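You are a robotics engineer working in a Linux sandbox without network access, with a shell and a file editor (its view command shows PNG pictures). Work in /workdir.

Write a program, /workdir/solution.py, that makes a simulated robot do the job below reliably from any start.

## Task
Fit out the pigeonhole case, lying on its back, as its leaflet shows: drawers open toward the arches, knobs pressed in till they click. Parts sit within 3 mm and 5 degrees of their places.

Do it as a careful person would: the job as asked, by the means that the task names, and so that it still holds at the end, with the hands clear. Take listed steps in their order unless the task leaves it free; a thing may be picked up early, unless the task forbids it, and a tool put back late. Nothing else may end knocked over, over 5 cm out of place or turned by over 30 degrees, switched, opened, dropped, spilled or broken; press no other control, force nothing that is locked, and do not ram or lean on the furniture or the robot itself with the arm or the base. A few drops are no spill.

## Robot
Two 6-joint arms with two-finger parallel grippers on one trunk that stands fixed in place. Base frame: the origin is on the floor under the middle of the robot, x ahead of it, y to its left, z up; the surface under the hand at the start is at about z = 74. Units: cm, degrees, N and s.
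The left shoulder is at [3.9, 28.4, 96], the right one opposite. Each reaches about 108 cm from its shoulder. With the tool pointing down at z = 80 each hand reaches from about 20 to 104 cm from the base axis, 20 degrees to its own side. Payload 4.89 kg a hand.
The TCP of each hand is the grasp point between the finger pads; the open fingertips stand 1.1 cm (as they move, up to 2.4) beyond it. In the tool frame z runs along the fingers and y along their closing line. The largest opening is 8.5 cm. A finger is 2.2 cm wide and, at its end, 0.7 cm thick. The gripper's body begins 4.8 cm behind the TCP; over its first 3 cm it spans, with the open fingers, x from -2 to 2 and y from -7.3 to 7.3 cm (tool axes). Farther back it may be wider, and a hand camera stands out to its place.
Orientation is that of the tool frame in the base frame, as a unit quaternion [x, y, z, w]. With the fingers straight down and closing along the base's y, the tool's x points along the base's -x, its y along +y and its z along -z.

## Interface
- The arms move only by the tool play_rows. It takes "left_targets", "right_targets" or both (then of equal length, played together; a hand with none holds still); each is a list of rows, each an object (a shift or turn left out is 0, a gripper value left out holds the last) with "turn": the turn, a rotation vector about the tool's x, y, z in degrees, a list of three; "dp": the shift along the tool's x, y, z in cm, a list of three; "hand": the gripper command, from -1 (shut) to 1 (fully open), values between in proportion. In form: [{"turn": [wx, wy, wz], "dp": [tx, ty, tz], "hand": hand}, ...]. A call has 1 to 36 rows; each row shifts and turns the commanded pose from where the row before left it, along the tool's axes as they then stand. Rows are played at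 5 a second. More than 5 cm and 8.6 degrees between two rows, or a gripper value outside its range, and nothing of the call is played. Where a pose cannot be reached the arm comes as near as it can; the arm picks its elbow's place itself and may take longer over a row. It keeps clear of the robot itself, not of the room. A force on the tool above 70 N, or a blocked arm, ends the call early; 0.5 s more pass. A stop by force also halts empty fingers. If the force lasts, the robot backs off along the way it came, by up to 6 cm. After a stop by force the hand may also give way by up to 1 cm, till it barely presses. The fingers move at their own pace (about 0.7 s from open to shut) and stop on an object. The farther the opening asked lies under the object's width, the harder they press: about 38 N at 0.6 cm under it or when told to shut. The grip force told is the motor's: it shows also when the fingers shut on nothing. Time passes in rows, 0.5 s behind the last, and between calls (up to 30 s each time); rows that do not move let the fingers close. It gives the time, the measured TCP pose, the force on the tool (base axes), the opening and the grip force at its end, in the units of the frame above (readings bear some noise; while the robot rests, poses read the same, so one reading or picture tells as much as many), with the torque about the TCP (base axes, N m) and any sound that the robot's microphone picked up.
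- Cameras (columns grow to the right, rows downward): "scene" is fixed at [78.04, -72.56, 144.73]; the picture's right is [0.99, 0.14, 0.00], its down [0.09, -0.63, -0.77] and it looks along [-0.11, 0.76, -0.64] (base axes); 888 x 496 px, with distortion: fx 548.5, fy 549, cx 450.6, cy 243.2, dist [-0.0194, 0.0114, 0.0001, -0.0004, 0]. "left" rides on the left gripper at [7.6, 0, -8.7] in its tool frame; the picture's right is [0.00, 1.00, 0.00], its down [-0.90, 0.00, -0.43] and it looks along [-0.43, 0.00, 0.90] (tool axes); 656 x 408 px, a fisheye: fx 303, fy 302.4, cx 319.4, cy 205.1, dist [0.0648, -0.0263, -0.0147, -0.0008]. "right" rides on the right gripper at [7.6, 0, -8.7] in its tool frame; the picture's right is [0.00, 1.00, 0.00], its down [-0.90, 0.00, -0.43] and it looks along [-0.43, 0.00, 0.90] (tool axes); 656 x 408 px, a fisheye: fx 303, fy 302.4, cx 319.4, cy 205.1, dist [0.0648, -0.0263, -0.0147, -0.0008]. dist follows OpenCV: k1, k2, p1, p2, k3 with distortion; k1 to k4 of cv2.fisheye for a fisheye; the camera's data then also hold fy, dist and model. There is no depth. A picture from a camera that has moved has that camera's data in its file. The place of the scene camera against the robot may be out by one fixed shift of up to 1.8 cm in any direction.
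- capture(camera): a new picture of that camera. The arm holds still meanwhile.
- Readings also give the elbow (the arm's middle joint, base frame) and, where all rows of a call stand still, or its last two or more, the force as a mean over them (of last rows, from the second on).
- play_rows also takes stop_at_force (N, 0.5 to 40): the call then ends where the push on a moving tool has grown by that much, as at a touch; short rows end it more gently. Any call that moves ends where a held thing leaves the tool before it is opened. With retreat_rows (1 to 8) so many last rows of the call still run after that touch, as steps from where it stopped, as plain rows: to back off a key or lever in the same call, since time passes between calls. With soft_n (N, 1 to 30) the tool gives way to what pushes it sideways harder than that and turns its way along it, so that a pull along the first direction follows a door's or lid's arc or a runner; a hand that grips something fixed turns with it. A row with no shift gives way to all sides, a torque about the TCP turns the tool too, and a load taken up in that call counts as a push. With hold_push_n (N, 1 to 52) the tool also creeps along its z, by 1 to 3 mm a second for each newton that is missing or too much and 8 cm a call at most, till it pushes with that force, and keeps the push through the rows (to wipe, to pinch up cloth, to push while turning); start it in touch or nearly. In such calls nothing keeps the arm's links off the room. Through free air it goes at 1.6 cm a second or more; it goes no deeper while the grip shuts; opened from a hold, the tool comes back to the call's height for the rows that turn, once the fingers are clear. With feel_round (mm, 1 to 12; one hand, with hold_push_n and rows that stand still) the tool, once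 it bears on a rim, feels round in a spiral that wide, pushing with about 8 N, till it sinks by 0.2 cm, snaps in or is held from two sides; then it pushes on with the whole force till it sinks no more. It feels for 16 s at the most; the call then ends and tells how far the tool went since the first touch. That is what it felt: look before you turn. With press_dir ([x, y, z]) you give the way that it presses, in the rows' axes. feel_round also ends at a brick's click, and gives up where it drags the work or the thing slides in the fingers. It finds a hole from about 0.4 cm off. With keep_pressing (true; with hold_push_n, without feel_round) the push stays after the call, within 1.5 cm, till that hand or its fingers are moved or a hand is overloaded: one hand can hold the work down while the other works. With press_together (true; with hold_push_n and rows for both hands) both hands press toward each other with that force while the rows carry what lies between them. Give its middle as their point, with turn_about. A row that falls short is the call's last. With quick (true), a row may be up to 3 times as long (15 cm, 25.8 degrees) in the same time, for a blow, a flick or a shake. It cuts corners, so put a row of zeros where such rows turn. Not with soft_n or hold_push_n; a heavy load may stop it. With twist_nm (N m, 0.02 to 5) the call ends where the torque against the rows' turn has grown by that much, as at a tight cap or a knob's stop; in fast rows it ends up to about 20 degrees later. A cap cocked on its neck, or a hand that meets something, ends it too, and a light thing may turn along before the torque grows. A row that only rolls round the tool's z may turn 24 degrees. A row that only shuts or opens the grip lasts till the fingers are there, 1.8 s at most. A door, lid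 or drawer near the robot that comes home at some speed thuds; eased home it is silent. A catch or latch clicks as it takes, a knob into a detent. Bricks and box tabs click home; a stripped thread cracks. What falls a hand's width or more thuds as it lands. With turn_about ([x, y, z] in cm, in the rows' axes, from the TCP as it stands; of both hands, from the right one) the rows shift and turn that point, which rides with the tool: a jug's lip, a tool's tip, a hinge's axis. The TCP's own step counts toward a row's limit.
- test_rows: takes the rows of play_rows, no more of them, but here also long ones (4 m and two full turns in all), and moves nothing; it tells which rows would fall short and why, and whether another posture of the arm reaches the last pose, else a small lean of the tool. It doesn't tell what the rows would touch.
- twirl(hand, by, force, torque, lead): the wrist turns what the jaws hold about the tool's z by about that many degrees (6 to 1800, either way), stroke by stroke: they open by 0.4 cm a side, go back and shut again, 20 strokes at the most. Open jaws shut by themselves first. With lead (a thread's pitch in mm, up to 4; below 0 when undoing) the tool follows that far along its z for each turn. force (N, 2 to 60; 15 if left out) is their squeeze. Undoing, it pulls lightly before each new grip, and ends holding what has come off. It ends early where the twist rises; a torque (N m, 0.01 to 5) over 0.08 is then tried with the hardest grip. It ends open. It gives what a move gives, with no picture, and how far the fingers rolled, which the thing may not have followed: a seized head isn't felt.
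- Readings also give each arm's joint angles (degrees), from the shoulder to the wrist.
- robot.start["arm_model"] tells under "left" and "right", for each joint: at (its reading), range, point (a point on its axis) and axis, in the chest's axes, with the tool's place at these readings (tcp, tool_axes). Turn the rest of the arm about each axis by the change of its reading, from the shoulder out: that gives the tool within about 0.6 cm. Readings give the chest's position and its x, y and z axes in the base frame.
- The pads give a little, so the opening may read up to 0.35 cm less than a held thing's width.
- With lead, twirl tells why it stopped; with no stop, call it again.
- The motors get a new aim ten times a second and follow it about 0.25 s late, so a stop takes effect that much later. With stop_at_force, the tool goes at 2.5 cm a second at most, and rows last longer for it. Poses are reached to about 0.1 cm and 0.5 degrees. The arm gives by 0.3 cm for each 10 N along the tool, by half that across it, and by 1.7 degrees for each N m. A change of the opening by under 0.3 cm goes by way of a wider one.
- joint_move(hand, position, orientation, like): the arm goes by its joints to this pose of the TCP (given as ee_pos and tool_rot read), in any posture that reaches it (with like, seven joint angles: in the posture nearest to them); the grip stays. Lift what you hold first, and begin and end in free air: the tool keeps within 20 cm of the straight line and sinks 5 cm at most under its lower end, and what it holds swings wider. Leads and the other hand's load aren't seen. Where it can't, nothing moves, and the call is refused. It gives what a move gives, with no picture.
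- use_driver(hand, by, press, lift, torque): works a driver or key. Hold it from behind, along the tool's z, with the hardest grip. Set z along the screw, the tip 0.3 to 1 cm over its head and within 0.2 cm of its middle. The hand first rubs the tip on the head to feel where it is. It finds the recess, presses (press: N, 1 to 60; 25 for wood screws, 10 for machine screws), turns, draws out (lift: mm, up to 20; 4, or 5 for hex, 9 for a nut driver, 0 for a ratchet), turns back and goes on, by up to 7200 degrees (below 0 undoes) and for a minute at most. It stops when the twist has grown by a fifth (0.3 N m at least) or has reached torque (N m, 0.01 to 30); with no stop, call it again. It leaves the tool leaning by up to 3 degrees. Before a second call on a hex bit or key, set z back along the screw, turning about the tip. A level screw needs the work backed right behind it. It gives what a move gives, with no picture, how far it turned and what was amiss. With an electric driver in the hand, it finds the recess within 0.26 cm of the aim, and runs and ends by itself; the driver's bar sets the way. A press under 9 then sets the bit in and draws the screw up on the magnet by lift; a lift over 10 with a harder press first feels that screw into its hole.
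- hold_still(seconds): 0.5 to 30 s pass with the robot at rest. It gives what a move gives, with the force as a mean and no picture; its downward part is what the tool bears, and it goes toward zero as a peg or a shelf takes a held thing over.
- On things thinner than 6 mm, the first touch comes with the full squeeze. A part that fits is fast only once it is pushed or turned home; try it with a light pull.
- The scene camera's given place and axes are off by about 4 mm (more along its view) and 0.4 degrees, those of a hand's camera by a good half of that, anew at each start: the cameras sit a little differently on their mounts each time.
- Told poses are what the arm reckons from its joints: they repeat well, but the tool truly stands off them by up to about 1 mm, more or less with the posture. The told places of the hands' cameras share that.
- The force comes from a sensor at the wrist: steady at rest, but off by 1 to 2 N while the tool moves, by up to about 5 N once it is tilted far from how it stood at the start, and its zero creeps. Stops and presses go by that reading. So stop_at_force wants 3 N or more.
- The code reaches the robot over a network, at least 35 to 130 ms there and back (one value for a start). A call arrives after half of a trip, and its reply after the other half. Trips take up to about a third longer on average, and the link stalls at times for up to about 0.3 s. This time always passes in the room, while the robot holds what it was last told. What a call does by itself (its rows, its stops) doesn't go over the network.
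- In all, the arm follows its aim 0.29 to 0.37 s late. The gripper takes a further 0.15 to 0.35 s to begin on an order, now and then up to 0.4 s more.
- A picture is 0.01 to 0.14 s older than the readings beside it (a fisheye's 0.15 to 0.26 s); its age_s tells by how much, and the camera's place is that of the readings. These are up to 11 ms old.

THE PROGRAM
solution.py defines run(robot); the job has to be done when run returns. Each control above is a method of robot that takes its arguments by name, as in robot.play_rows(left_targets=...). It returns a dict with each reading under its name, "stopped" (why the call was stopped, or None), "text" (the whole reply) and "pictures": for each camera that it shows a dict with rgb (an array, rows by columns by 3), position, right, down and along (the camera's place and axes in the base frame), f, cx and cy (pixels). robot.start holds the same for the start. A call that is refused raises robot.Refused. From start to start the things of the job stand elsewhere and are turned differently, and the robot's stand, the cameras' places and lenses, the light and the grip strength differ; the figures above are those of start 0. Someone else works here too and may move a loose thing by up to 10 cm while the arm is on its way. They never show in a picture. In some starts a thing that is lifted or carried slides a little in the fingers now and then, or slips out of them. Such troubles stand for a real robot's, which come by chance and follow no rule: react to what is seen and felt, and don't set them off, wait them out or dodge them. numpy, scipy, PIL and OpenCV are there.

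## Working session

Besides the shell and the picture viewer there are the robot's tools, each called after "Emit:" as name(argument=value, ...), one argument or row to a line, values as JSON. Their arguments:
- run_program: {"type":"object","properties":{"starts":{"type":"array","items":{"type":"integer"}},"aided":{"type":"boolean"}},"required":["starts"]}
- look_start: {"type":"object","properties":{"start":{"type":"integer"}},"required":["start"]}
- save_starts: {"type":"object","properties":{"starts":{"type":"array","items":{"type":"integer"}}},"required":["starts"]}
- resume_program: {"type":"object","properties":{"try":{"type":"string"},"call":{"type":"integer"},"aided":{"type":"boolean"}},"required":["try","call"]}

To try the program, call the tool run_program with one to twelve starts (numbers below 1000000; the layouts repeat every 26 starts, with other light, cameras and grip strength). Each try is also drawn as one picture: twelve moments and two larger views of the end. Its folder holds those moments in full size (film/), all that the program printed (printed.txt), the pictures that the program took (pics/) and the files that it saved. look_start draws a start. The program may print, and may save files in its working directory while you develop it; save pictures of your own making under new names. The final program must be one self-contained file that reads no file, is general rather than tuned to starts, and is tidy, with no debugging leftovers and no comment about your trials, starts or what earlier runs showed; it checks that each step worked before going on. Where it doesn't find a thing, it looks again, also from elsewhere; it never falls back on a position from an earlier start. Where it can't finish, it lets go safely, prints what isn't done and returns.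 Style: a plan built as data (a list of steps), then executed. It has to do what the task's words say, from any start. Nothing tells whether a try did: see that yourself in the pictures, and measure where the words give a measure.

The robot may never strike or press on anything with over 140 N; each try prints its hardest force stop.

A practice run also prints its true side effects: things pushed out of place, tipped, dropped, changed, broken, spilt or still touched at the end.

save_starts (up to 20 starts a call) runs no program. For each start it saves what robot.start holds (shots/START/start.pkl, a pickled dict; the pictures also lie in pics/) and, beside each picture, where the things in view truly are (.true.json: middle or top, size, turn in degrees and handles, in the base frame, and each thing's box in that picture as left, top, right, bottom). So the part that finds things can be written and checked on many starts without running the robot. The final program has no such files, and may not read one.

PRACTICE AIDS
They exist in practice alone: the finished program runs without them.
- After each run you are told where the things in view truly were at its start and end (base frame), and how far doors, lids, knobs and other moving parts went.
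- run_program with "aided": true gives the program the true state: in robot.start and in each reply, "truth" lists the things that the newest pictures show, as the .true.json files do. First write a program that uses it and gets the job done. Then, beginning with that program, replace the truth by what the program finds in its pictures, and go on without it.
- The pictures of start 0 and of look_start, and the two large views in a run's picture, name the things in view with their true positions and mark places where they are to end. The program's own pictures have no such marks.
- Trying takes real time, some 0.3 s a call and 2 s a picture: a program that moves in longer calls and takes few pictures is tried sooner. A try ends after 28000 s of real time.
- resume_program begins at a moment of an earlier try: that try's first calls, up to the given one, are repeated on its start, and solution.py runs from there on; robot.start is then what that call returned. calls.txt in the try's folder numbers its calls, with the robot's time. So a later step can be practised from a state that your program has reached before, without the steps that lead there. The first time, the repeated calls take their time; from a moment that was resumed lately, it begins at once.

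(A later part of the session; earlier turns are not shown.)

```bash
cd /workdir; cat src/00_head.py src/10_geometry.py src/20_arm.py
```

```text
"""Fits out the pigeonhole case as its leaflet shows.

The hand cameras find the case and the parts.  A list of steps, one for each part in
the leaflet's order, is then worked through: choose a grasp that suits both ends of the
way, pick the part, measure it in the fingers, feel it into its place and check it.
Lengths are in cm, angles in degrees, forces in N; poses are 4 x 4 matrices.
"""
import functools
import itertools
from dataclasses import dataclass

import cv2
import numpy as np
from scipy.optimize import linear_sum_assignment
from scipy.spatial.transform import Rotation

TABLE = 74.0


class Trouble(Exception):
    """Something did not go as planned."""


# ---------------------------------------------------------------------------- geometry

def shift(x=0.0, y=0.0, z=0.0):
    pose = np.eye(4)
    pose[:3, 3] = x, y, z
    return pose


def turn(x=0.0, y=0.0, z=0.0):
    pose = np.eye(4)
    pose[:3, :3] = cv2.Rodrigues(np.radians([x, y, z]).astype(float))[0]
    return pose


def inverse(pose):
    return np.linalg.inv(pose)


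def moved(pose, points):
    return np.asarray(points, float) @ pose[:3, :3].T + pose[:3, 3]


def as_step(pose):
    """A pose as six numbers: its shift and its rotation vector."""
    return np.r_[pose[:3, 3], np.degrees(Rotation.from_matrix(pose[:3, :3]).as_rotvec())]


def as_pose(step):
    return shift(*step[:3]) @ turn(*step[3:])


def heading(pose):
    return np.degrees(np.arctan2(pose[1, 0], pose[0, 0]))


def slope(axis):
    """The angle between an axis and the upright."""
    return np.degrees(np.arccos(np.clip(axis[2], -1, 1)))


def distance(a, b):
    return np.linalg.norm(a[:3, 3] - b[:3, 3])


def unit(vectors):
    return vectors / (np.linalg.norm(vectors, axis=-1, keepdims=True) + 1e-12)


def line(start, goal, pace=3.0, spin=6.0):
    """Poses on the straight way to the goal, at most `pace` and `spin` apart."""
    step = as_step(inverse(start) @ goal)
    count = int(np.ceil(max(np.linalg.norm(step[:3]) / pace, np.linalg.norm(step[3:]) / spin, 1)))
    return [start @ as_pose(step * (k + 1) / count) for k in range(count)]


def box(x, y, z):
    """A box, given by its three spans, as the matrix that maps the cube [-1, 1] onto it."""
    low, high = np.array([x, y, z], float).T
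    return shift(*(low + high) / 2) @ np.diag([*abs(high - low) / 2, 1])


CORNERS = np.array(list(itertools.product((-1, 1), repeat=3)))


def stack(*groups):
    return np.concatenate([np.reshape(group, (-1, 4, 4)) for group in (*groups, [])])


def lowest(boxes):
    return (boxes[:, 2, 3] - abs(boxes[:, 2, :3]).sum(1)).min()


def gaps(movers, others, far=6.0):
    """For each of the first boxes, how far it is at least from all others (up to `far`)."""
    least = np.full(len(movers), far)
    size_a, size_b = (np.linalg.norm(b[:, :3, :3], axis=1) for b in (movers, others))
    span_a, span_b = (abs(b[:, :3, :3]).sum(2) for b in (movers, others))
    apart = abs(others[None, :, :3, 3] - movers[:, None, :3, 3]) - span_a[:, None] - span_b
    i, j = np.nonzero(apart.max(2) < far)
    a, b = movers[i, :3, :3].swapaxes(1, 2), others[j, :3, :3].swapaxes(1, 2)
    dirs_a, dirs_b = a / size_a[i, :, None], b / size_b[j, :, None]
    crossed = unit(np.cross(dirs_a[:, :, None], dirs_b[:, None]).reshape(-1, 9, 3))
    axes = np.concatenate([dirs_a, dirs_b, crossed], 1)
    between = (others[j, :3, 3] - movers[i, :3, 3])[:, None]
    along = abs(axes @ np.concatenate([between, a, b], 1).swapaxes(1, 2))
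    room = np.where(abs(axes).sum(2) > 0.9, along[..., 0] - along[..., 1:].sum(2), -far)
    np.minimum.at(least, i, room.max(1))
    return least


def hidden(eye, points, boxes):
    """Which points lie behind one of the boxes, seen from the eye."""
    covered = np.zeros(len(points), bool)
    for into in np.linalg.inv(boxes):
        start, way = moved(into, eye)[:, None], into[:3, :3] @ (points - eye).T + 1e-12
        first, second = (-1 - start) / way, (1 - start) / way
        enter, leave = np.minimum(first, second).max(0), np.maximum(first, second).min(0)
        covered |= (enter < leave) & (enter < 1) & (leave > 0)
    return covered


# ------------------------------------------------------------------------------- robot

UPPER_ARM, FOREARM, WRIST_SIDE, WRIST_LINK, HAND_LENGTH = 42.5, 39.2, 13.4, 10.0, 24.2
JOINT_LOW = np.array([-150, -60, 12, -75, 25, -171])
JOINT_HIGH = np.array([150, 105, 157, 40, 155, 171])
WIDE_OPEN = 8.5
CARRY = TABLE + 13.0
SENSOR = 14.5       # how far behind the tool point the force is measured


def down(x, y, z, yaw=0.0, lean=0.0):
    """The fingers point down, the camera looks toward `yaw`; `lean` tips them that way."""
    return shift(x, y, z) @ turn(z=yaw) @ turn(y=180 - lean)


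def fingertip(opening):
    """How far the fingertips stand beyond the tool point."""
    return np.sqrt(5.7 ** 2 - (opening / 2 - 0.6) ** 2) - 3.268


@functools.lru_cache(maxsize=None)
def hand_boxes(opening):
    """The gripper in the tool frame: two fingertips, two fingers, links, body, camera."""
    half, end = opening / 2, fingertip(opening)
    elbow = np.array([half + 3.1, end - 4.1])
    knuckle = np.array([6.2 + 0.07 * opening, -5.8 - 0.3 * opening])
    dy, dz = knuckle - elbow
    link = (shift(0, *elbow) @ turn(x=np.degrees(np.arctan2(dz, dy)))
            @ box((-2, 2), (0, np.hypot(dy, dz)), (-2, 0)))
    side = stack(box((-1.1, 1.1), (half, half + 0.8), (end - 0.7, end)),
                 box((-1.1, 1.1), (half, half + 1.25), (end - 3.8, end - 0.7)),
                 box((-2, 2), (half, half + 3.1), (-8.5, end - 3.8)), link)
    return stack(np.stack([side, np.diag([1, -1, 1, 1]) @ side], 1),
                 box((-2, 2), (-3.9, 3.9), (-8.5, -4.8)),
                 box((-3.8, 3.8), (-3.8, 3.8), (-HAND_LENGTH - 5, -8.3)),
                 box((-5.7, 10.3), (-2, 2), (-11.8, -7.9)))


class Arm:
    """One arm with its gripper and camera."""

    def __init__(self, robot, name):
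        self.robot, self.name = robot, name
        self.side = 1 if name == "left" else -1
        self.base = np.array(robot.start["chest position"]) + [6.0, 42.0 * self.side, 0.0]
        self.clicked = False
        self.read(robot.start)
        self.mount = inverse(self.pose) @ View.told_pose(robot.start["pictures"][name])
        self.rest = down(self.base[0] + 30, self.base[1] + 4 * self.side, TABLE + 44)
        self.parked = self.boxes(self.rest, WIDE_OPEN)
        self.load = None        # the part in the fingers, with its pose in the tool's frame

    def read(self, reply):
        self.reply = reply
        self.clicked |= any(sound in reply["text"] for sound in ("snap", "click"))
        self.pose = shift(*reply[self.name + "_ee_pos"])
        self.pose[:3, :3] = Rotation.from_quat(reply[self.name + "_tool_rot"]).as_matrix()
        self.opening = reply[self.name + "_grip_width"]
        self.wrench = np.r_[reply[self.name + "_ft_force"], reply[self.name + "_wrist_torque"]]

    def joints(self, pose):
        """Swing, shoulder, elbow, pitch, side tilt and roll for a pose; None if out of reach."""
        x, _, z, point = pose[:3].T
        wrist = point - HAND_LENGTH * z - self.base
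        radius = np.hypot(*wrist[:2])
        if radius <= WRIST_SIDE:
            return None
        swing = np.arctan2(wrist[1], wrist[0]) + np.arcsin(WRIST_SIDE * self.side / radius)
        out = np.array([np.cos(swing), np.sin(swing), 0])
        pitch = np.arctan2(-z @ out, -z[2])
        tilt = np.arccos(self.side * (z[0] * out[1] - z[1] * out[0]))
        link = np.cos(pitch) * out - [0, 0, np.sin(pitch)]
        ahead, up = (wrist - WRIST_LINK * link) @ out, (wrist - WRIST_LINK * link)[2]
        bend = (ahead ** 2 + up ** 2 - UPPER_ARM ** 2 - FOREARM ** 2) / (2 * UPPER_ARM * FOREARM)
        if abs(bend) > 1:
            return None
        elbow = np.arccos(bend)
        shoulder = np.arctan2(ahead, up) - np.arctan2(FOREARM * np.sin(elbow),
                                                      UPPER_ARM + FOREARM * bend)
        roll = np.arctan2(link @ pose[:3, 1], -link @ x)
        return np.degrees([swing, shoulder, elbow, pitch, tilt, roll])

    def reaches(self, pose):
        joints = self.joints(pose)
        return joints is not None and bool(np.all((joints > JOINT_LOW) & (joints < JOINT_HIGH)))

    def raised(self, pose, rise):
        """The pose so much higher, drawn in or pushed out as far as the arm's reach asks."""
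        pose = shift(z=max(0, rise)) @ pose
        home = self.base[:2] - pose[:2, 3]
        step = shift(*0.5 * np.sign(np.hypot(*home) - 50) * unit(home))
        for _ in range(50):
            if self.reaches(pose):
                break
            pose = step @ pose
        return pose

    def lifted(self, pose, opening, load=stack()):
        """The pose above at which hand and load pass over all that is on the table."""
        return self.raised(pose, CARRY - lowest(pose @ stack(hand_boxes(round(opening, 1)), load)))

    def frames(self, joints):
        """The frames of the forearm's end, the wrist and the tool."""
        swing, shoulder, elbow, pitch, tilt, roll = joints
        forearm = (shift(*self.base) @ turn(z=swing) @ turn(y=shoulder) @ shift(z=UPPER_ARM)
                   @ turn(y=elbow) @ shift(z=FOREARM))
        wrist = forearm @ turn(y=pitch - shoulder - elbow) @ shift(y=-WRIST_SIDE * self.side)
        tool = (wrist @ shift(WRIST_LINK) @ turn(x=self.side * (tilt - 90)) @ turn(y=180)
                @ turn(z=roll) @ shift(z=HAND_LENGTH))
        return forearm, wrist, tool

    def link_boxes(self, pose):
        forearm, wrist, _ = self.frames(self.joints(pose))
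        return stack(forearm @ box((-4.5, 4.5), (-5.5, 5.5), (-FOREARM, 4.5)),
                     wrist @ box((-5.5, WRIST_LINK), (-4.5, 4.5), (-4.5, 4.5)),
                     wrist @ box((-4.5, 4.5), (0, WRIST_SIDE * self.side), (-4.5, 4.5)))

    def boxes(self, pose, opening):
        return stack(pose @ hand_boxes(round(opening, 1)), self.link_boxes(pose))

    def swept(self, start, goal):
        """Poses one row apart on the joints' straight way, slow at both ends."""
        first, last = self.joints(start), self.joints(goal)
        fine = [self.frames(first + (last - first) * t)[2] for t in np.linspace(0, 1, 9)]
        steps = np.array([as_step(inverse(a) @ b) for a, b in zip(fine, fine[1:])])
        count = 8 * max(np.linalg.norm(steps[:, :3], axis=1).max() / 3.2,
                        np.linalg.norm(steps[:, 3:], axis=1).max() / 6.0)
        count = int(np.ceil(count)) + 1
        even = np.arange(1, count + 1) / count
        eased = even - 0.25 * np.sin(2 * np.pi * even) / (2 * np.pi)
        return [self.frames(first + (last - first) * t)[2] for t in eased]

    def play(self, poses, opening=None, **options):
        """Moves through the poses; returns why it stopped early, if it did."""
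        steps = [as_step(inverse(a) @ b) for a, b in zip([self.pose, *poses], poses)]
        rows = [{"dp": step[:3].tolist(), "turn": step[3:].tolist()} for step in steps]
        if opening is not None:
            rows[0]["hand"] = float(np.clip(2 * opening / WIDE_OPEN - 1, -1, 1))
        for first in range(0, len(rows), 36):
            try:
                self.read(self.robot.play_rows(**{self.name + "_targets": rows[first:first + 36]},
                                               **options))
            except self.robot.Refused as refusal:
                raise Trouble(f"the {self.name} arm refused to move ({refusal})") from None
            if self.reply["stopped"]:
                break
        return self.reply["stopped"]

    def move(self, goal, pace=3.0, **options):
        return self.play(line(self.pose, goal, pace), **options)

    def step(self, *poses):
        """Moves and then rests for a moment, which steadies the force that is read."""
        self.play([*poses, poses[-1], poses[-1]])

    def settle(self, goal, point=np.eye(4)):
        """Takes out what friction in the joints has left of a point's way to its goal."""
        for _ in range(5):
            left = as_step(inverse(self.pose @ point) @ goal @ point)
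            if np.linalg.norm(left[:3]) < 0.05 and np.linalg.norm(left[3:]) < 0.25:
                break
            self.move(self.pose @ point @ as_pose(0.8 * left) @ inverse(point))

    def contact(self, free, point):
        """What bears on a point of the load, against the reading `free` taken in the air.

        Returns the force, the twist about the upright through the point (N cm) and the torque
        about the closing line.  The force reading wanders by a newton, the torque about the
        sensor hardly at all, so only what both bear out is believed.
        """
        force, torque = np.split((self.wrench - free) * (1, 1, 1, 100, 100, 100), 2)
        behind = -SENSOR * self.pose[:3, 2]
        lever = self.pose[:3, 3] + behind - point
        at_sensor = torque - np.cross(behind, force)
        at_point = at_sensor + np.cross(lever, force)
        levered = force - np.cross(at_point, lever) / (lever @ lever)
        return (np.r_[np.median([0 * force, force, levered], 0)[:2], force[2]], at_point[2],
                min(abs(np.array([torque, at_sensor]) @ self.pose[:3, 1])))

    def grip(self, opening):
        self.play([self.pose], opening)

    def wait(self, seconds=0.5):
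        self.read(self.robot.hold_still(seconds=seconds))

    def look(self):
        self.wait()
        return View(self.robot.capture(camera=self.name)["pictures"][self.name], self)
```

```bash
cd /workdir; cat src/30_view.py src/40_shapes.py
```

```text
# ---------------------------------------------------------------------------- pictures

class View:
    """A picture of a hand's camera, with the hand's pose at that moment."""

    def __init__(self, picture, arm):
        self.arm, self.hand, self.opening = arm, arm.pose, arm.opening
        self.focal = np.array([picture["f"], picture["fy"]])
        self.centre = np.array([picture["cx"], picture["cy"]])
        self.lens = np.array(picture["dist"], float)
        self.rgb = np.asarray(picture["rgb"])

    @staticmethod
    def told_pose(picture):
        pose = shift(*picture["position"])
        pose[:3, :3] = np.array([picture["right"], picture["down"], picture["along"]]).T
        return pose

    @property
    def pose(self):
        return self.hand @ self.arm.mount

    @property
    def eye(self):
        return self.pose[:3, 3]

    def project(self, points):
        local = moved(inverse(self.pose), points)
        radius = np.hypot(local[..., 0], local[..., 1]) + 1e-9
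        angle = np.minimum(np.arctan2(radius, local[..., 2]), 1.25)
        bent = angle * np.polyval([*self.lens[::-1], 1], angle ** 2)
        return local[..., :2] * (bent / radius)[..., None] * self.focal + self.centre

    def rays(self, pixels):
        """Unit directions, in the camera's frame, through the given pixels."""
        flat = (np.asarray(pixels, float) - self.centre) / self.focal
        bent = np.linalg.norm(flat, axis=-1, keepdims=True) + 1e-9
        table = np.linspace(0, 1.15, 200)
        angle = np.interp(bent, table * np.polyval([*self.lens[::-1], 1], table ** 2), table)
        return np.concatenate([flat / bent * np.sin(angle), np.cos(angle)], -1)

    def smooth(self):
        return cv2.GaussianBlur(self.rgb.astype(np.float32), (0, 0), 0.7)

    def usable(self):
        """1 where the picture shows the room, 0 on the gripper and outside the lens."""
        height, width = self.rgb.shape[:2]
        pixels = np.mgrid[1.5:width:4, 1.5:height:4].T
        rays = self.rays(pixels.reshape(-1, 2))
        mount = self.arm.mount
        free = ~hidden(mount[:3, 3], moved(mount, 30 * rays), hand_boxes(round(self.opening, 1))[:9])
        free = (free & (rays[:, 2] > 0.53)).reshape(pixels.shape[:2]).astype(np.float32)
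        return cv2.resize(cv2.erode(free, np.ones((3, 3))), (width, height))

    def shows(self, points, blockers):
        """Which of the points are in plain sight."""
        return ((sample(self.usable, self.project(points)[None])[0] > 0.99)
                & ~hidden(self.eye, points, blockers))

    def tones(self):
        """How warm, green and light each pixel is, against the table's blue."""
        red, green, blue = cv2.split(np.log(self.smooth + 4))
        tones = cv2.merge([red - blue, green - (red + blue) / 2, (red + green + blue) / 3])
        room = tones[::4, ::4][self.usable[::4, ::4] > 0.9]
        room = room[room[:, 2] > np.percentile(room[:, 2], 10)]
        return tones - np.median(room[room[:, 0] < np.percentile(room[:, 0], 6) + 0.08], axis=0)


def sample(image, pixels):
    pixels = np.asarray(pixels, np.float32)
    return cv2.remap(image, pixels[..., 0], pixels[..., 1], cv2.INTER_LINEAR)


def ramp(values, low, high):
    return np.clip((values - low) / (high - low), 0, 1)


def table_top(warm, green, light):
    """For the table's colour, against the floor's and the wall's; wood may lie anywhere."""
    return np.interp(warm, [0.1, 0.2, 0.5, 0.7], [1, -1, -1, 0])


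def orange(warm, green, light):
    return 2 * ramp(warm, 0.65, 0.85) * ramp(green, 0.04, 0.1) - 1


def lit_wood(warm, green, light):
    return np.clip(light + warm / 2, 0, 1.1) * ramp(warm, 0.15, 0.35)


def walnut(warm, green, light):
    """1 for dark wood, -1 for the table and the mat, 0 for what else may stand before it."""
    wood = ramp(warm, 0.2, 0.36)
    return wood * ramp(green + 0.1 * np.maximum(light, -0.2), 0.035, 0.005) + wood - 1


def paper(warm, green, light):
    return 2 * ramp(light, 0.15, 0.35) * ramp(warm, 0.12, 0.2) * ramp(warm, 0.65, 0.5) - 1


class Grid:
    """A level raster in a frame of its own."""

    def __init__(self, frame, xs, ys, cell):
        self.frame, self.cell = frame, cell
        self.xy = np.mgrid[xs[0]:xs[1]:cell, ys[0]:ys[1]:cell].T
        self.shape = self.xy.shape[:2]

    def points(self, z):
        return moved(self.frame, np.dstack([self.xy, np.full(self.shape, z - self.frame[2, 3])]))

    def slice(self, views, z, colour, steep=4, blockers=stack()):
        """What the views together show of a colour at this height; steep looks count most."""
        points = self.points(z)
        coarse = points[1::3, 1::3]
        total, weights = np.zeros(self.shape, np.float32), 0.03
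        for view in views:
            pixels = view.project(points)
            free = ~hidden(view.eye, coarse.reshape(-1, 3), blockers).reshape(coarse.shape[:2])
            weight = (sample(view.usable, pixels) * unit(view.eye - points)[..., 2] ** steep
                      * cv2.resize(np.float32(free), self.shape[::-1]) ** 3)
            total += weight * colour(*cv2.split(sample(view.tones, pixels)))
            weights = weights + weight
        return (total / weights).astype(np.float32)

    def match(self, layers, yaws, apart=2.0):
        """The places where a pattern fits, best first, as (score, pose).

        Each layer is a slice, the pattern's points on it, and the weight of their mean.
        """
        best, best_yaw = np.full(self.shape, -9, np.float32), np.zeros(self.shape)
        for yaw in yaws:
            score = 0
            for image, points, weight in layers:
                cells = np.rint(points @ turn(z=-yaw)[:2, :2] / self.cell).astype(int)
                reach = abs(cells).max(0)
                kernel = np.zeros(2 * reach[::-1] + 1, np.float32)
                np.add.at(kernel, tuple((cells + reach).T[::-1]), weight / len(cells))
                score = score + cv2.filter2D(image, -1, kernel, borderType=cv2.BORDER_CONSTANT)
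            best_yaw[score > best] = yaw
            best = np.maximum(best, score)
        peaks = best >= cv2.dilate(best, np.ones((2 * int(apart / self.cell) + 1,) * 2))
        order = np.argsort(-best[peaks])[:24]
        return [(score, self.frame @ shift(*xy) @ turn(z=yaw)) for score, xy, yaw
                in zip(best[peaks][order], self.xy[peaks][order], best_yaw[peaks][order])]


# ------------------------------------------------------------------------------ shapes
# Every thing's frame has its origin in the middle of its top face, with z upward.

UP = np.array([0.0, 0.0, 1.0])


def rectangle(width, depth, x=0.0, y=0.0):
    return np.array([(-1, -1), (1, -1), (1, 1), (-1, 1)]) * (width / 2, depth / 2) + (x, y)


def mirrored(right_half):
    """An outline from its right half, which is listed from front to back."""
    return np.r_[right_half, np.array(right_half)[::-1] * (-1, 1)]


def inset(outline, margin):
    """A counter-clockwise outline, drawn in by a margin all round."""
    after = unit(np.roll(outline, -1, 0) - outline)[:, ::-1] * (-1, 1)
    before = np.roll(after, 1, 0)
    return outline + margin * (before + after) / (1 + np.sum(before * after, 1, keepdims=True))


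def walk(outline, spacing, margin=0.0):
    """Points along a counter-clockwise outline, and the outward normal at each."""
    points, normals = [], []
    for a, b in zip(outline, np.roll(outline, -1, 0)):
        length = np.linalg.norm(b - a)
        count = max(1, round((length - 2 * margin) / spacing), 3 * bool(margin and length > 0.5))
        if length > 2 * margin:
            way = (b - a) / length
            points += [a + way * (margin + (length - 2 * margin) * (k + 0.5) / count)
                       for k in range(count)]
            normals += [(way[1], -way[0])] * count
    return np.array(points), np.array(normals)


def level(xy, z=0.0):
    return np.c_[xy, np.full(len(xy), z)]


class Prism:
    """A flat-topped shape with upright sides.  Light tops also stand out from their sides."""

    def __init__(self, outlines, height, spacing=0.3, light=True, bevel=0.0):
        outlines = [inset(outline, bevel) for outline in outlines]
        self.outlines, self.height, self.light = outlines, height, light
        walks = [walk(outline, spacing, 0.08) for outline in outlines]
        self.points, self.normals = (level(np.concatenate(part)) for part in zip(*walks))
        self.corners = []
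        for outline in outlines:
            ways = level(unit(np.roll(outline, -1, 0) - outline))
            for corner, before, after in zip(outline, np.roll(ways, 1, 0), ways):
                if np.cross(before, after)[2] > 0.7 and height:
                    self.corners += [([*corner, -depth], np.cross(before, UP), np.cross(after, UP))
                                     for depth in np.arange(0.25, height - 0.1, spacing)]

    def pattern(self, margin):
        """Points just inside and just outside the top's edge."""
        return [(self.points + side * margin * self.normals)[:, :2] for side in (-1, 1)]

    def edges(self, eye):
        """The edges that show from the eye: points, directions and which way is out."""
        facing = np.sum(unit(eye - self.points) * self.normals, 1)
        side = facing * self.height / (np.linalg.norm(eye - self.points, axis=1) + self.height)
        above, below = eye[2] > 0, eye[2] < -self.height
        top = ((side >= 0.001) != above) | (self.light & (side > 0.01))
        foot = (side >= 0.001) != below
        along = np.cross(UP, self.normals)
        lower = [(self.points[foot] - self.height * UP, along[foot], self.normals[foot] - UP)]
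        if self.corners:
            points, first, second = np.array(self.corners).swapaxes(0, 1)
            rim = np.sum((eye - points) * first, 1) * np.sum((eye - points) * second, 1) < 0
            lower.append((points[rim], 0 * points[rim] + UP, (first + second)[rim]))
        lower = [np.concatenate(part) for part in zip(*lower)]
        crossings = eye + (lower[0] - eye) * eye[2] / (eye[2] - lower[0][:, 2:])
        free = [not above or cv2.pointPolygonTest(np.float32(self.outlines[0]), (x, y), True) < 0.005
                for x, y, _ in crossings]
        upper = self.points, along, self.normals + UP * (not above)
        return [np.concatenate([high[top], low[free]]) for high, low in zip(upper, lower)]


class Turned:
    """A round shape, given by the radius and the height of its rings from the top down."""

    light = False

    def __init__(self, rings):
        self.radii, self.heights = np.array(rings, float).T
        around = np.concatenate([np.linspace(0, 2 * np.pi, round(60 * radius), False)
                                 for radius in self.radii])
        radii, heights = np.repeat(rings, np.rint(60 * self.radii).astype(int), 0).T
        self.normals = level(np.c_[np.cos(around), np.sin(around)])
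        self.points = radii[:, None] * self.normals + heights[:, None] * UP

    def radius(self, heights):
        return np.interp(-heights, -self.heights, self.radii, 0, 0)

    def pattern(self, margin):
        """Points within and just outside its widest ring."""
        return [self.normals[:, :2] * (self.radii.max() + side * margin) for side in (-1, 1.5)]

    def edges(self, eye):
        """Its outline: where lines of sight graze its rings, or the flanks between them."""
        heights = np.tile(np.arange(-0.05, self.heights[-1] + 0.02, -0.1), 2)
        radii = self.radius(heights)
        slopes = (self.radius(heights + 0.01) - radii) / 0.01
        grazing = (radii + slopes * (eye[2] - heights)) / np.hypot(*eye[:2])
        around = (np.arctan2(eye[1], eye[0])
                  + np.repeat((-1, 1), len(heights) // 2) * np.arccos(grazing.clip(-1, 1)))
        normals = level(np.c_[np.cos(around), np.sin(around)])
        points = np.r_[self.points, radii[:, None] * normals + heights[:, None] * UP]
        along = np.r_[np.cross(UP, self.normals), slopes[:, None] * normals + UP]
        sights = points[:, None] + np.linspace(-3, 3, 120)[:, None] * unit(eye - points)[:, None]
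        rim = np.all(np.hypot(sights[..., 0], sights[..., 1]) > self.radius(sights[..., 2]) - 0.003, 1)
        rim[len(self.points):] &= abs(grazing) < 1
        return points[rim], along[rim], np.r_[self.normals, normals][rim]


def find_edges(view, shape, pose, blockers, reach):
    """Looks across each edge of the shape, `reach` pixels either way, for it in the picture.

    Returns the edge's points, and in the picture: where they are, the way across, and
    the contrast there.
    """
    points, along, out = shape.edges(moved(inverse(pose), view.eye))
    shown = view.shows(moved(pose, points), blockers)
    points, along, out = points[shown], along[shown], out[shown]
    pixels = view.project(moved(pose, points))
    if not len(points):
        return points, pixels, pixels, np.zeros(0)
    tangent = unit(view.project(moved(pose, points + 0.01 * along)) - pixels)
    across = tangent[:, ::-1] * (1, -1)
    outward = view.project(moved(pose, points + 0.01 * out)) - pixels
    across *= np.sign(np.sum(across * outward, 1))[:, None]
    offsets = np.arange(-reach - 1.5, reach + 1.6, 0.5)
    probes = pixels[:, None] + offsets[:, None] * across[:, None]
    profile = sum(sample(view.smooth, probes + k * tangent[:, None]) for k in (-1.2, 0, 1.2)) / 3
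    drop, offsets = profile[:, :-4] - profile[:, 4:], offsets[2:-2]
    contrast = np.linalg.norm(drop, axis=2) / np.sqrt(3)
    if shape.light:
        contrast = np.where((points[:, 2:] == 0) & (drop[..., 0] < 0), 0.3, 1) * contrast
    peak = (contrast[:, 1:-1] >= contrast[:, :-2]) & (contrast[:, 1:-1] > contrast[:, 2:])
    liking = peak * np.sqrt(contrast[:, 1:-1]) * np.exp(-0.5 * (offsets[1:-1] / reach) ** 2)
    rows, best = np.arange(len(points)), liking.argmax(1) + 1
    before, at, after = (contrast[rows, best + k] for k in (-1, 0, 1))
    offset = offsets[best] + 0.25 * ((after - before) / (2 * at - before - after + 1e-6)).clip(-2, 2)
    return points, pixels + offset[:, None] * across, across, at * peak.any(1)


def agreement(view, shape, pose, blockers):
    """The share of a shape's edges that the picture shows, lengthwise and crosswise alike."""
    points, seen, across, contrast = find_edges(view, shape, pose, blockers, 2.5)
    miss = np.sum((view.project(moved(pose, points)) - seen) * across, 1)
    shares = ramp(contrast, 2, 8) / (1 + miss ** 4) @ across ** 2 / (np.sum(across ** 2, 0) + 1)
    return shares.mean()


def fit(views, shape, pose, spread, blockers=stack(), reaches=(5, 3, 2), calibrate=(),
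        pivot=np.eye(4)):
    """Fits a shape's pose to the edges in the views.

    `spread` tells how far the pose may be off along and about the axes of `pivot` (0: not
    at all).  The camera mounts of the arms in `calibrate` are fitted along.  Returns the
    pose and the share of the edges that the pictures bear out.
    """
    spread = np.r_[spread, [0.4, 0.4, 0.4, 0.5, 0.5, 0.5] * len(calibrate)]
    mounts, free = [arm.mount for arm in calibrate], np.flatnonzero(spread)

    def placed(values):
        steps = np.zeros(len(spread))
        steps[free] = values * spread[free]
        for k, arm in enumerate(calibrate):
            arm.mount = mounts[k] @ as_pose(steps[6 * k + 6:6 * k + 12])
        return pose @ pivot @ as_pose(steps[:6]) @ inverse(pivot)

    def misses(values):
        guess = placed(values)
        return np.concatenate([np.sum((view.project(moved(guess, points)) - seen) * across, 1)
                               for view, (points, seen, across, _) in zip(views, edges)])

    values, ones = np.zeros(len(free)), np.eye(len(free))
    for reach in reaches:
        edges = [find_edges(view, shape, placed(values), blockers, reach) for view in views]
        weights = ramp(np.concatenate([[], *[edge[3] for edge in edges]]), 2, 12)
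        if weights.sum() < 8:
            return placed(0 * values), 0.0
        miss = misses(values)
        slopes = np.stack([misses(values + 0.01 * one) - miss for one in ones], 1) / 0.01
        change = 0 * values
        for _ in range(12):
            pull = slopes.T * weights / (1 + ((miss + slopes @ change) / (0.2 * reach)) ** 2)
            change = -np.linalg.solve(pull @ slopes + ones, pull @ miss + values)
        values = values + change
    return placed(values), float(np.mean((abs(misses(values)) < 0.9) & (weights > 0.2)))
```

```bash
cd /workdir; cat src/50_parts.py src/60_bench.py
```

```text
# --------------------------------------------------------------- the case and its parts
# In the case's frame, y points from the drawers to the arches.

RIM = TABLE + 9.3
TABLE_DEPTH = 70
GROOVES = (-8.2, 0.0, 8.2)
BAYS = (-12.3, -4.1, 4.1, 12.3)


@dataclass(eq=False)
class Kind:
    """A kind of thing: its shape, how it looks on the table and how it may be held."""
    name: str
    shape: object
    boxes: np.ndarray
    top: float = 0.0            # the height of its top where it waits
    colour: object = None
    score: float = 0.0          # the least match that counts as found
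    count: int = 1
    period: int = 180           # turned by this much it is the same again
    rack: tuple = None          # the size of the rack that it waits in
    grips: tuple = ()
    entry: float = 0.0          # how far over its place it first meets the case
    flush: bool = False         # its place has no room for the fingers
    thumb: tuple = (0, 0, 0)    # where it is pushed home
    lying: tuple = None         # the face that is up, and its outline, if it may be found lying

    @property
    def height(self):
        return 2 * self.boxes[:, 2, 2].max()

    @property
    def length(self):
        return 2 * self.boxes[0, :2, :2].max()

    def resting(self, face):
        """Its pose on a floor at the origin, with this face up."""
        pose = inverse(as_pose(face))
        return shift(z=-lowest(pose @ self.boxes)) @ pose


@dataclass(eq=False)
class Thing:
    kind: Kind
    pose: np.ndarray
    fitted: bool = False

    @property
    def boxes(self):
        return self.pose @ self.kind.boxes


@dataclass(eq=False)
class Grip:
    """How the fingertips take a part: across `width`, along the part's y turned by `yaw`."""
    width: float
    depth: float
    yaw: float = 0.0
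    aside: float = 0.0          # off the part's middle, across the closing line
    along: float = 0.0          # off the part's middle, along the closing line
    cost: float = 0.0
    risk: float = 0.0           # a further cost where the part is to be fitted with this grip
    slew: float = 0.0           # the fingers come askew by this much and turn the part as they shut
    slack: float = 0.35         # how far the shut fingers may be off the width
    face: tuple = (0,) * 6      # what counts as the top, as a step from the part's own

    @property
    def opening(self):
        return min(WIDE_OPEN, self.width + 1.4 + abs(self.slew) / 15)

    @property
    def pivot(self):
        """The middle of the pads in the part's frame, with y along the closing line."""
        return as_pose(self.face) @ turn(z=self.yaw) @ shift(self.aside, self.along, -self.depth / 2)

    @property
    def swing(self):
        """How the part moves as the fingers shut."""
        return self.pivot @ turn(z=self.slew) @ inverse(self.pivot)

    def hold(self, flip, lean):
        """The tool's pose in the part's frame; leant, the fingertips' corners keep the depth."""
        ahead = 1.1 * np.sin(np.radians(lean))
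        return (self.pivot @ turn(z=flip) @ down(ahead, 0, abs(ahead) - self.depth / 2, lean=lean)
                @ shift(z=-fingertip(self.width)))


def block(width, depth, height, x=0.0, y=0.0, top=0.0):
    return box((x - width / 2, x + width / 2), (y - depth / 2, y + depth / 2), (top - height, top))


def plain(name, width, depth, height, light=True, **facts):
    return Kind(name, Prism([rectangle(width, depth)], height, light=light),
                stack(block(width, depth, height)), **facts)


CASE_OPENING = mirrored([
    (0.55, -7.6), (0.55, -7.2), (7.65, -7.2), (7.65, -7.6), (8.75, -7.6), (8.75, -7.2),
    (15.9, -7.2), (15.9, -3.2), (16.2, -3.2), (16.2, -2.5), (15.9, -2.5), (15.9, 4.15),
    (16.2, 4.15), (16.2, 6.8), (8.75, 6.8), (8.75, 7.2), (7.65, 7.2), (7.65, 6.8),
    (0.55, 6.8), (0.55, 7.2)])
DIVIDER_TOP = mirrored([(0.5, -7.3), (0.5, -3.0), (0.2, -3.0), (0.2, -2.3), (0.5, -2.3),
                        (0.5, 4.3), (0.2, 4.3), (0.2, 7.3)])
ARCH = [(3.1 * np.cos(angle), 1.3 * np.sin(angle) - 1.3) for angle in np.radians(range(84, 0, -13))]
VALANCE_TOP = mirrored([*ARCH, (3.13, -1.3), (3.85, -1.3), (3.85, 1.3)])
KNOB_RINGS = [(0.53, 0), (0.74, -0.25), (0.8, -0.6), (0.77, -1.0), (0.43, -1.42), (0.59, -1.85),
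              (0.56, -2.0), (0.27, -2.01), (0.27, -2.6), (0.19, -2.7)]
KNOB_SIDE = (0, -0.785, -0.547, 79, 0, 0)
SLAT_SIDE = (0, -0.3, -1.0, 90, 0, 0)

HOLE = [(0.35 * np.cos(angle), -0.35 * np.sin(angle)) for angle in np.radians(range(0, 360, 36))]
DIVIDER_EDGE = Prism([DIVIDER_TOP], 0, 0.2)
DRAWER_FRONT = Prism([rectangle(7, 3.8), np.array(HOLE)], 0, 0.8)

CASE = Kind("case", Prism([rectangle(34, 16.8), CASE_OPENING[::-1]], 0, 0.4),
            stack(block(34, 1.2, 9, y=-7.8), block(34, 1.6, 9, y=7.6),
                  block(1.1, 16.8, 9, x=-16.45), block(1.1, 16.8, 9, x=16.45),
                  block(34, 16.8, 0.5, top=-8.5),
                  *[block(0.5, 0.5, 0.8, x, 7.6, 0.8) for x in (-12.3, 12.3)]))
EASEL = shift(z=0.5) @ turn(x=60.3)
LEAFLET = Kind("leaflet", Prism([rectangle(42, 29.7, y=14.85)], 0, 0.8),
               stack(box((-21.3, 21.3), (-0.6, 30.5), (-1, 0.25)),
                     inverse(EASEL) @ box((-21.3, 21.3), (13.5, 23.5), (0, 24))))
HOLDER = plain("knob holder", 7.8, 7.8, 1.4, top=1.4, colour=lit_wood, score=0.33, period=90)
DIVIDER = Kind("divider", Prism([DIVIDER_TOP], 8.5, bevel=0.023), stack(block(1, 14.6, 8.5)),
               top=8.9, colour=lit_wood, score=0.38, count=3, period=360, rack=(14.1, 17.6),
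               grips=[Grip(1.0, 2.6, 90, aside, cost=abs(aside) / 3) for aside in (0, -4, 4)],
               entry=8.5)
SLAT = plain("slat", 7.7, 0.6, 8.5, top=8.9, colour=lit_wood, score=0.4, count=4,
             rack=(10.7, 17.1), entry=8.5,
             grips=(Grip(0.6, 2.6), Grip(7.7, 0.5, 90, face=SLAT_SIDE)))
DRAWER = plain("drawer", 7.0, 3.8, 8.5, top=8.5, colour=lit_wood, score=0.3, count=4, period=360,
               grips=(Grip(7.0, 1.3, 90), Grip(3.8, 1.1, cost=1)), entry=8.5, flush=True)
KNOB = Kind("knob", Turned(KNOB_RINGS),
            stack(block(1.5, 1.5, 1.2), block(1, 1, 2), block(0.5, 0.5, 2.7)),
            top=2.7, colour=walnut, score=0.95, count=4, period=15, entry=0.7,
            lying=(KNOB_SIDE, Prism([mirrored(KNOB_RINGS[::-1]) + (0, 0.7)], 0)),
            grips=[*[Grip(1.6, 1.5, yaw, aside, cost=3 * abs(aside))
                     for aside in (0, -0.45, 0.45) for yaw in range(0, 180, 15)],
                   *[Grip(1.6, 1.47, 90, aside, cost=abs(aside), face=KNOB_SIDE)
                     for aside in (0.3, 0.7, -0.5)],
                   *[Grip(1.6 + 1.1 * abs(np.cos(yaw)), 1.47, np.degrees(yaw), aside, -0.65 * np.cos(yaw),
                          2 + 3 * abs(aside), np.inf, face=KNOB_SIDE, slack=1.2)
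                     for aside in (0, -0.5, 0.5) for yaw in np.radians(range(0, 180, 15))]])
VALANCE = Kind("valance", Prism([VALANCE_TOP], 0.9, 0.2, light=False, bevel=0.035),
               stack(block(7.7, 1.3, 0.9, y=0.65), *[block(1.5, 2.6, 0.9, x) for x in (-3.1, 3.1)]),
               top=0.9, colour=walnut, score=1.0, count=4, period=360,
               grips=(Grip(7.7, 0.5, 90), Grip(1.3, 0.5, along=0.65, risk=6),
                      *[Grip(2.6, 0.5, aside=x, cost=1.5, risk=np.inf) for x in (-3.3, 3.3)],
                      *[Grip(7.7, 0.5, 90, aside=y, cost=3) for y in (-0.9, 0.9)]),
               entry=0.9, flush=True, thumb=(1.5, 0.55, 0))
CORNICE = plain("cornice", 34.6, 2.15, 1.4, light=False, top=1.4, colour=walnut, score=0.85,
                grips=[Grip(2.15, 1.05, aside=x, cost=abs(x) / 2 + abs(slew) / 6, slew=slew,
                            risk=np.inf if slew else 0)
                       for x in (0, -4, 4, -8, 8, -13, 13) for slew in (0, -20, 20, -35, 35)],
                entry=0.8)

# The leaflet's steps: a kind of part, and where the tops of these parts belong in the case.
PLAN = [(DIVIDER, [shift(x, -0.24) for x in GROOVES]),
        (SLAT, [shift(x, -2.85) for x in BAYS]),
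        (DRAWER, [shift(x, -5.2) for x in BAYS]),
        (KNOB, [shift(x, -5.2, 2.0) for x in BAYS]),
        (VALANCE, [shift(x, 5.45) for x in BAYS]),
        (CORNICE, [shift(0, 7.6, 1.4)])]


# ------------------------------------------------------- the table and what stands on it

class Bench:
    """Knows where things stand, and takes the hands among them."""

    def __init__(self, robot):
        self.arms = [Arm(robot, "left"), Arm(robot, "right")]
        self.views = [View(robot.start["pictures"][arm.name], arm) for arm in self.arms]
        self.room = stack(box((-20, 14), (-55, 55), (0, 95)))
        self.unknown = stack(box((22, 150), (-150, 150), (0, TABLE + 27.5)))
        self.things, self.calibrated, self.surveys = [], [], itertools.count()
        self.case = self.table = self.length = self.active = None

    # ---- moving

    def boxes(self, *without):
        return stack(*[thing.boxes for thing in self.things if thing not in without])

    def clearance(self, arm, poses):
        """The least room that the arm and its load have at these poses."""
        other, = [one for one in self.arms if one is not arm]
        parked = other.rest if self.active else other.pose
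        movers = stack(*[arm.boxes(pose, arm.opening) for pose in poses],
                       *[pose @ arm.load.boxes for pose in poses if arm.load])
        return gaps(movers, stack(self.room, self.unknown, self.boxes(),
                                  other.boxes(parked, other.opening))).min()

    def route(self, arm, goal):
        """Poses on a clear way to the goal, no higher than they need be."""
        ways = []
        for height in TABLE + np.array([0, 18, 24, 30, 36, 42]):
            stops = [arm.pose, *[arm.raised(end, height - end[2, 3]) for end in (arm.pose, goal)], goal]
            if any(arm.joints(stop) is None for stop in stops):
                continue
            way = [pose for a, b in zip(stops, stops[1:]) if not np.allclose(a, b)
                   for pose in arm.swept(a, b)] or [goal]
            room = self.clearance(arm, way[1:] or way)
            if room > min(2.5, self.clearance(arm, [goal]) - 0.3):
                return way
            ways.append((room, way))
        room, way = max(ways, key=lambda entry: entry[0], default=(0, None))
        if room < 0.4:
            raise Trouble(f"no clear way for the {arm.name} hand")
        return way

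    def travel(self, arm, goal):
        """Takes one hand to the goal; the other one waits by its shoulder."""
        if self.active not in (None, arm):
            self.travel(self.active, self.active.rest)
        self.active = self.active and arm
        arm.play(self.route(arm, goal))
        if distance(arm.pose, goal) > 1.5:
            raise Trouble(f"the {arm.name} hand did not get where it was sent")

    def nearest(self, point):
        return sorted(self.arms, key=lambda arm: np.hypot(*(point[:2] - arm.base[:2])))

    def look_at(self, arm, point, height, yaws, leans=(0, 15, 30)):
        """Takes a picture of a point from above, if the hand can get there."""
        for lean, yaw in itertools.product(leans, yaws):
            pose = down(0, 0, height, yaw, lean)
            camera = pose @ arm.mount
            sight = camera[:3, :3] @ (0, -0.24, 1)
            spot = camera[:3, 3] + sight * (point[2] - camera[2, 3]) / sight[2]
            pose = shift(*(point - spot)[:2]) @ pose
            if arm.reaches(pose) and self.clearance(arm, [pose]) > 1.5:
                self.travel(arm, pose)
                self.views.append(arm.look())
                return self.views[-1:]
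        return []

    # ---- getting to know the place

    def explore(self):
        for arm in self.arms:
            arm.play(arm.swept(arm.pose, down(*arm.pose[:2, 3] * 0.95, TABLE + 39)))
        for arm in self.arms:
            self.travel(arm, arm.rest)
        self.active = self.arms[0]
        self.find_case()
        self.find_table()
        del self.views[:2]
        self.survey()
        self.find_leaflet()
        for arm in {view.arm: None for view in self.views}:
            self.calibrate(arm)

    def find_case(self):
        grid = Grid(np.eye(4), (20, 105), (-90, 60), 1.0)
        inside = np.mgrid[-16:17, -8:9].reshape(2, -1).T
        around = walk(rectangle(42, 25), 0.5)[0]
        for y in (25, -30, 0, -60, None):
            image = grid.slice(self.views, RIM - 4, orange, 1)
            score, rough = grid.match([(image, inside, 1), (image, around, -0.5)], range(0, 180, 5))[0]
            if score > 0.5 and self.fit_case(shift(z=RIM) @ rough):
                return
            if y is not None:
                spot = np.array([60, y, TABLE])
                self.look_at(self.nearest(spot)[0], spot, TABLE + 40, (0, 30, -30))
        raise Trouble("the case was not found")

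    def fit_case(self, rough):
        """Looks at the case from above and fits its rim; the first time, either way round."""
        centre, first = rough[:3, 3], self.case is None
        arm = self.nearest(centre)[0]
        ahead = np.degrees(np.arctan2(*(centre - arm.base)[1::-1]))
        views = [view for x, yaw in ((-6, -110), (6, -20), (-6, 70), (6, 150)) for view in
                 self.look_at(arm, moved(rough, (x, 0, 0)), TABLE + 31.5, [ahead + yaw])]
        grid = Grid(rough, (-30, 30), (-21, 21), 0.25)
        image = grid.slice(views, RIM, lit_wood)
        inside, outside = CASE.shape.pattern(0.4)
        _, pose = grid.match([(image, inside, 1), (image, outside, -1)], np.arange(-30, 31, 1.5))[0]
        mount, tried = arm.mount, []
        for _ in range(4):
            pose, support = fit(views, CASE.shape, pose @ turn(z=180 * first), (0.5, 0.5, 0, 0, 0, 1),
                                reaches=(9, 6, 4, 3, 2), calibrate=[arm] * first)
            tried.append((support, pose, arm.mount))
        support, pose, arm.mount = max([*tried, (0.8 if first else 0.5, None, mount)],
                                       key=lambda entry: entry[0])
        if pose is not None:
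            self.place_case(pose)
        return pose is not None

    def place_case(self, pose):
        """Notes where the case stands; what is fitted in it goes along."""
        if self.case is None:
            self.case = Thing(CASE, pose, True)
            self.things.append(self.case)
        change = pose @ inverse(self.case.pose)
        for thing in self.things:
            if thing.fitted:
                thing.pose = change @ thing.pose

    def find_table(self):
        """Finds the table's frame: x runs along its front edge, from its left corner."""
        centre = self.case.pose[:3, 3]
        grid = Grid(shift(*centre), (-70, 70), (-70, 70), 1.0)
        blue = grid.slice(self.views, TABLE, table_top, 2).ravel()
        blue, points = np.maximum(blue, 0.3 * blue), grid.points(TABLE).reshape(-1, 3) - centre
        fits = []
        for yaw in np.arange(-170, -10) + round(np.degrees(np.arctan2(centre[1], centre[0]))):
            x, y, _ = moved(turn(z=-yaw), points).T
            total = np.histogram2d(x, y, 200, [(-100, 100)] * 2, weights=blue)[0].cumsum(0).cumsum(1)
            strips = total[:, TABLE_DEPTH:] - total[:, :-TABLE_DEPTH]
            front = np.argmax((strips[115:].max(0) - strips[:85].min(0))[50:90]) + 50
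            left, right = strips[:85, front].argmin(), strips[115:, front].argmax() + 115
            fits.append((strips[right, front] - strips[left, front], yaw, left, right, front))
        _, yaw, left, right, front = max(fits)
        self.table = shift(*centre[:2]) @ turn(z=yaw) @ shift(left - 99, front - 99, TABLE)
        self.length = right - left
        self.room = stack(self.room, self.table @ box((-10, 150), (-10, TABLE_DEPTH), (-9, 0)),
                          self.table @ box((-10, 150), (TABLE_DEPTH - 2, 90), (0, 99)))

    def survey(self):
        """Photographs the table round the case, from other spots each time."""
        turn_no = next(self.surveys)
        middle = moved(inverse(self.table), self.case.pose[:3, 3])[0]
        main = self.nearest(self.case.pose[:3, 3])[0]
        xs = [x for x in middle + np.arange(-45, 55, 18) - 9 * (turn_no % 2)
              if 0 < x < self.length]
        spots = [(x, 9 + 6 * turn_no % 12, 40) for x in xs] + [(x, 35 - 6 * turn_no % 12, -40)
                                                              for x in xs[::-1]]
        for arm in self.nearest(self.case.pose[:3, 3])[::-1]:
            for k, (x, y, yaw) in enumerate(spots):
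                spot = moved(self.table, (x, y, 3))
                near = np.hypot(*(spot - main.base)[:2]) < 80
                if arm is (main if near else self.nearest(spot)[0]):
                    back = heading(self.table) + 90
                    ahead = np.degrees(np.arctan2(*(spot - arm.base)[1::-1]))
                    self.look_at(arm, spot, TABLE + 30.5,
                                 (back + yaw * (-1) ** (k + turn_no), back, ahead))

    def find_leaflet(self):
        grid = Grid(self.table, (-10, self.length), (25, TABLE_DEPTH + 10), 0.6)
        xs, layers = np.linspace(-19.5, 19.5, 27), []
        for height in (0.5, 5, 10, 15):
            image = grid.slice(self.views, TABLE + height, paper, 2)
            y = max(1, height * np.tan(np.radians(30)))
            layers += [(image, np.c_[xs, 0 * xs + y], 1),
                       (image, np.array([(x, y) for x in (-23, -22, 22, 23)]), -0.3)]
        layers.append((layers[0][0], np.c_[xs, 0 * xs - 1], -1))
        score, pose = grid.match(layers, np.arange(-39, 40, 1.5))[0]
        pose, support = fit(self.views, LEAFLET.shape, pose @ shift(-0.4, 0.6) @ EASEL, (1, 1, 0, 0, 0, 2),
                            self.boxes(), (14, 9, 6, 4, 3, 2), pivot=inverse(EASEL))
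        note("leaflet", score, support)
        if score < 1.5:
            raise Trouble("the leaflet was not found")
        self.things.append(Thing(LEAFLET, pose))
        self.unknown = stack(self.table @ box((0, self.length), (0, TABLE_DEPTH), (0, 10.2)))

    def calibrate(self, arm):
        """Finds how the camera sits on the hand, from pictures of the case's rim."""
        if arm in self.calibrated:
            return
        ahead = np.degrees(np.arctan2(*(self.case.pose[:3, 3] - arm.base)[1::-1]))
        views = []
        for x, height, yaw, lean in ((-9, 18, -125, 0), (9, 18, -60, 0), (0, 27, -15, 12),
                                     (-9, 17, 20, 12), (9, 24, 70, 0), (0, 18, 130, 0)):
            views += self.look_at(arm, moved(self.case.pose, (x, 0, 0)), TABLE + height,
                                  ahead + yaw * np.array([1, 0.7, 0.4, 0]), (lean, lean + 15))
        pose, support = fit(views, CASE.shape, self.case.pose, (0.5, 0.5, 0, 0, 0, 1),
                            reaches=(9, 6, 4, 3, 2), calibrate=[arm])
        if support < 0.6:
            raise Trouble(f"the {arm.name} camera could not be calibrated")
        self.place_case(pose)
        self.calibrated.append(arm)
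```

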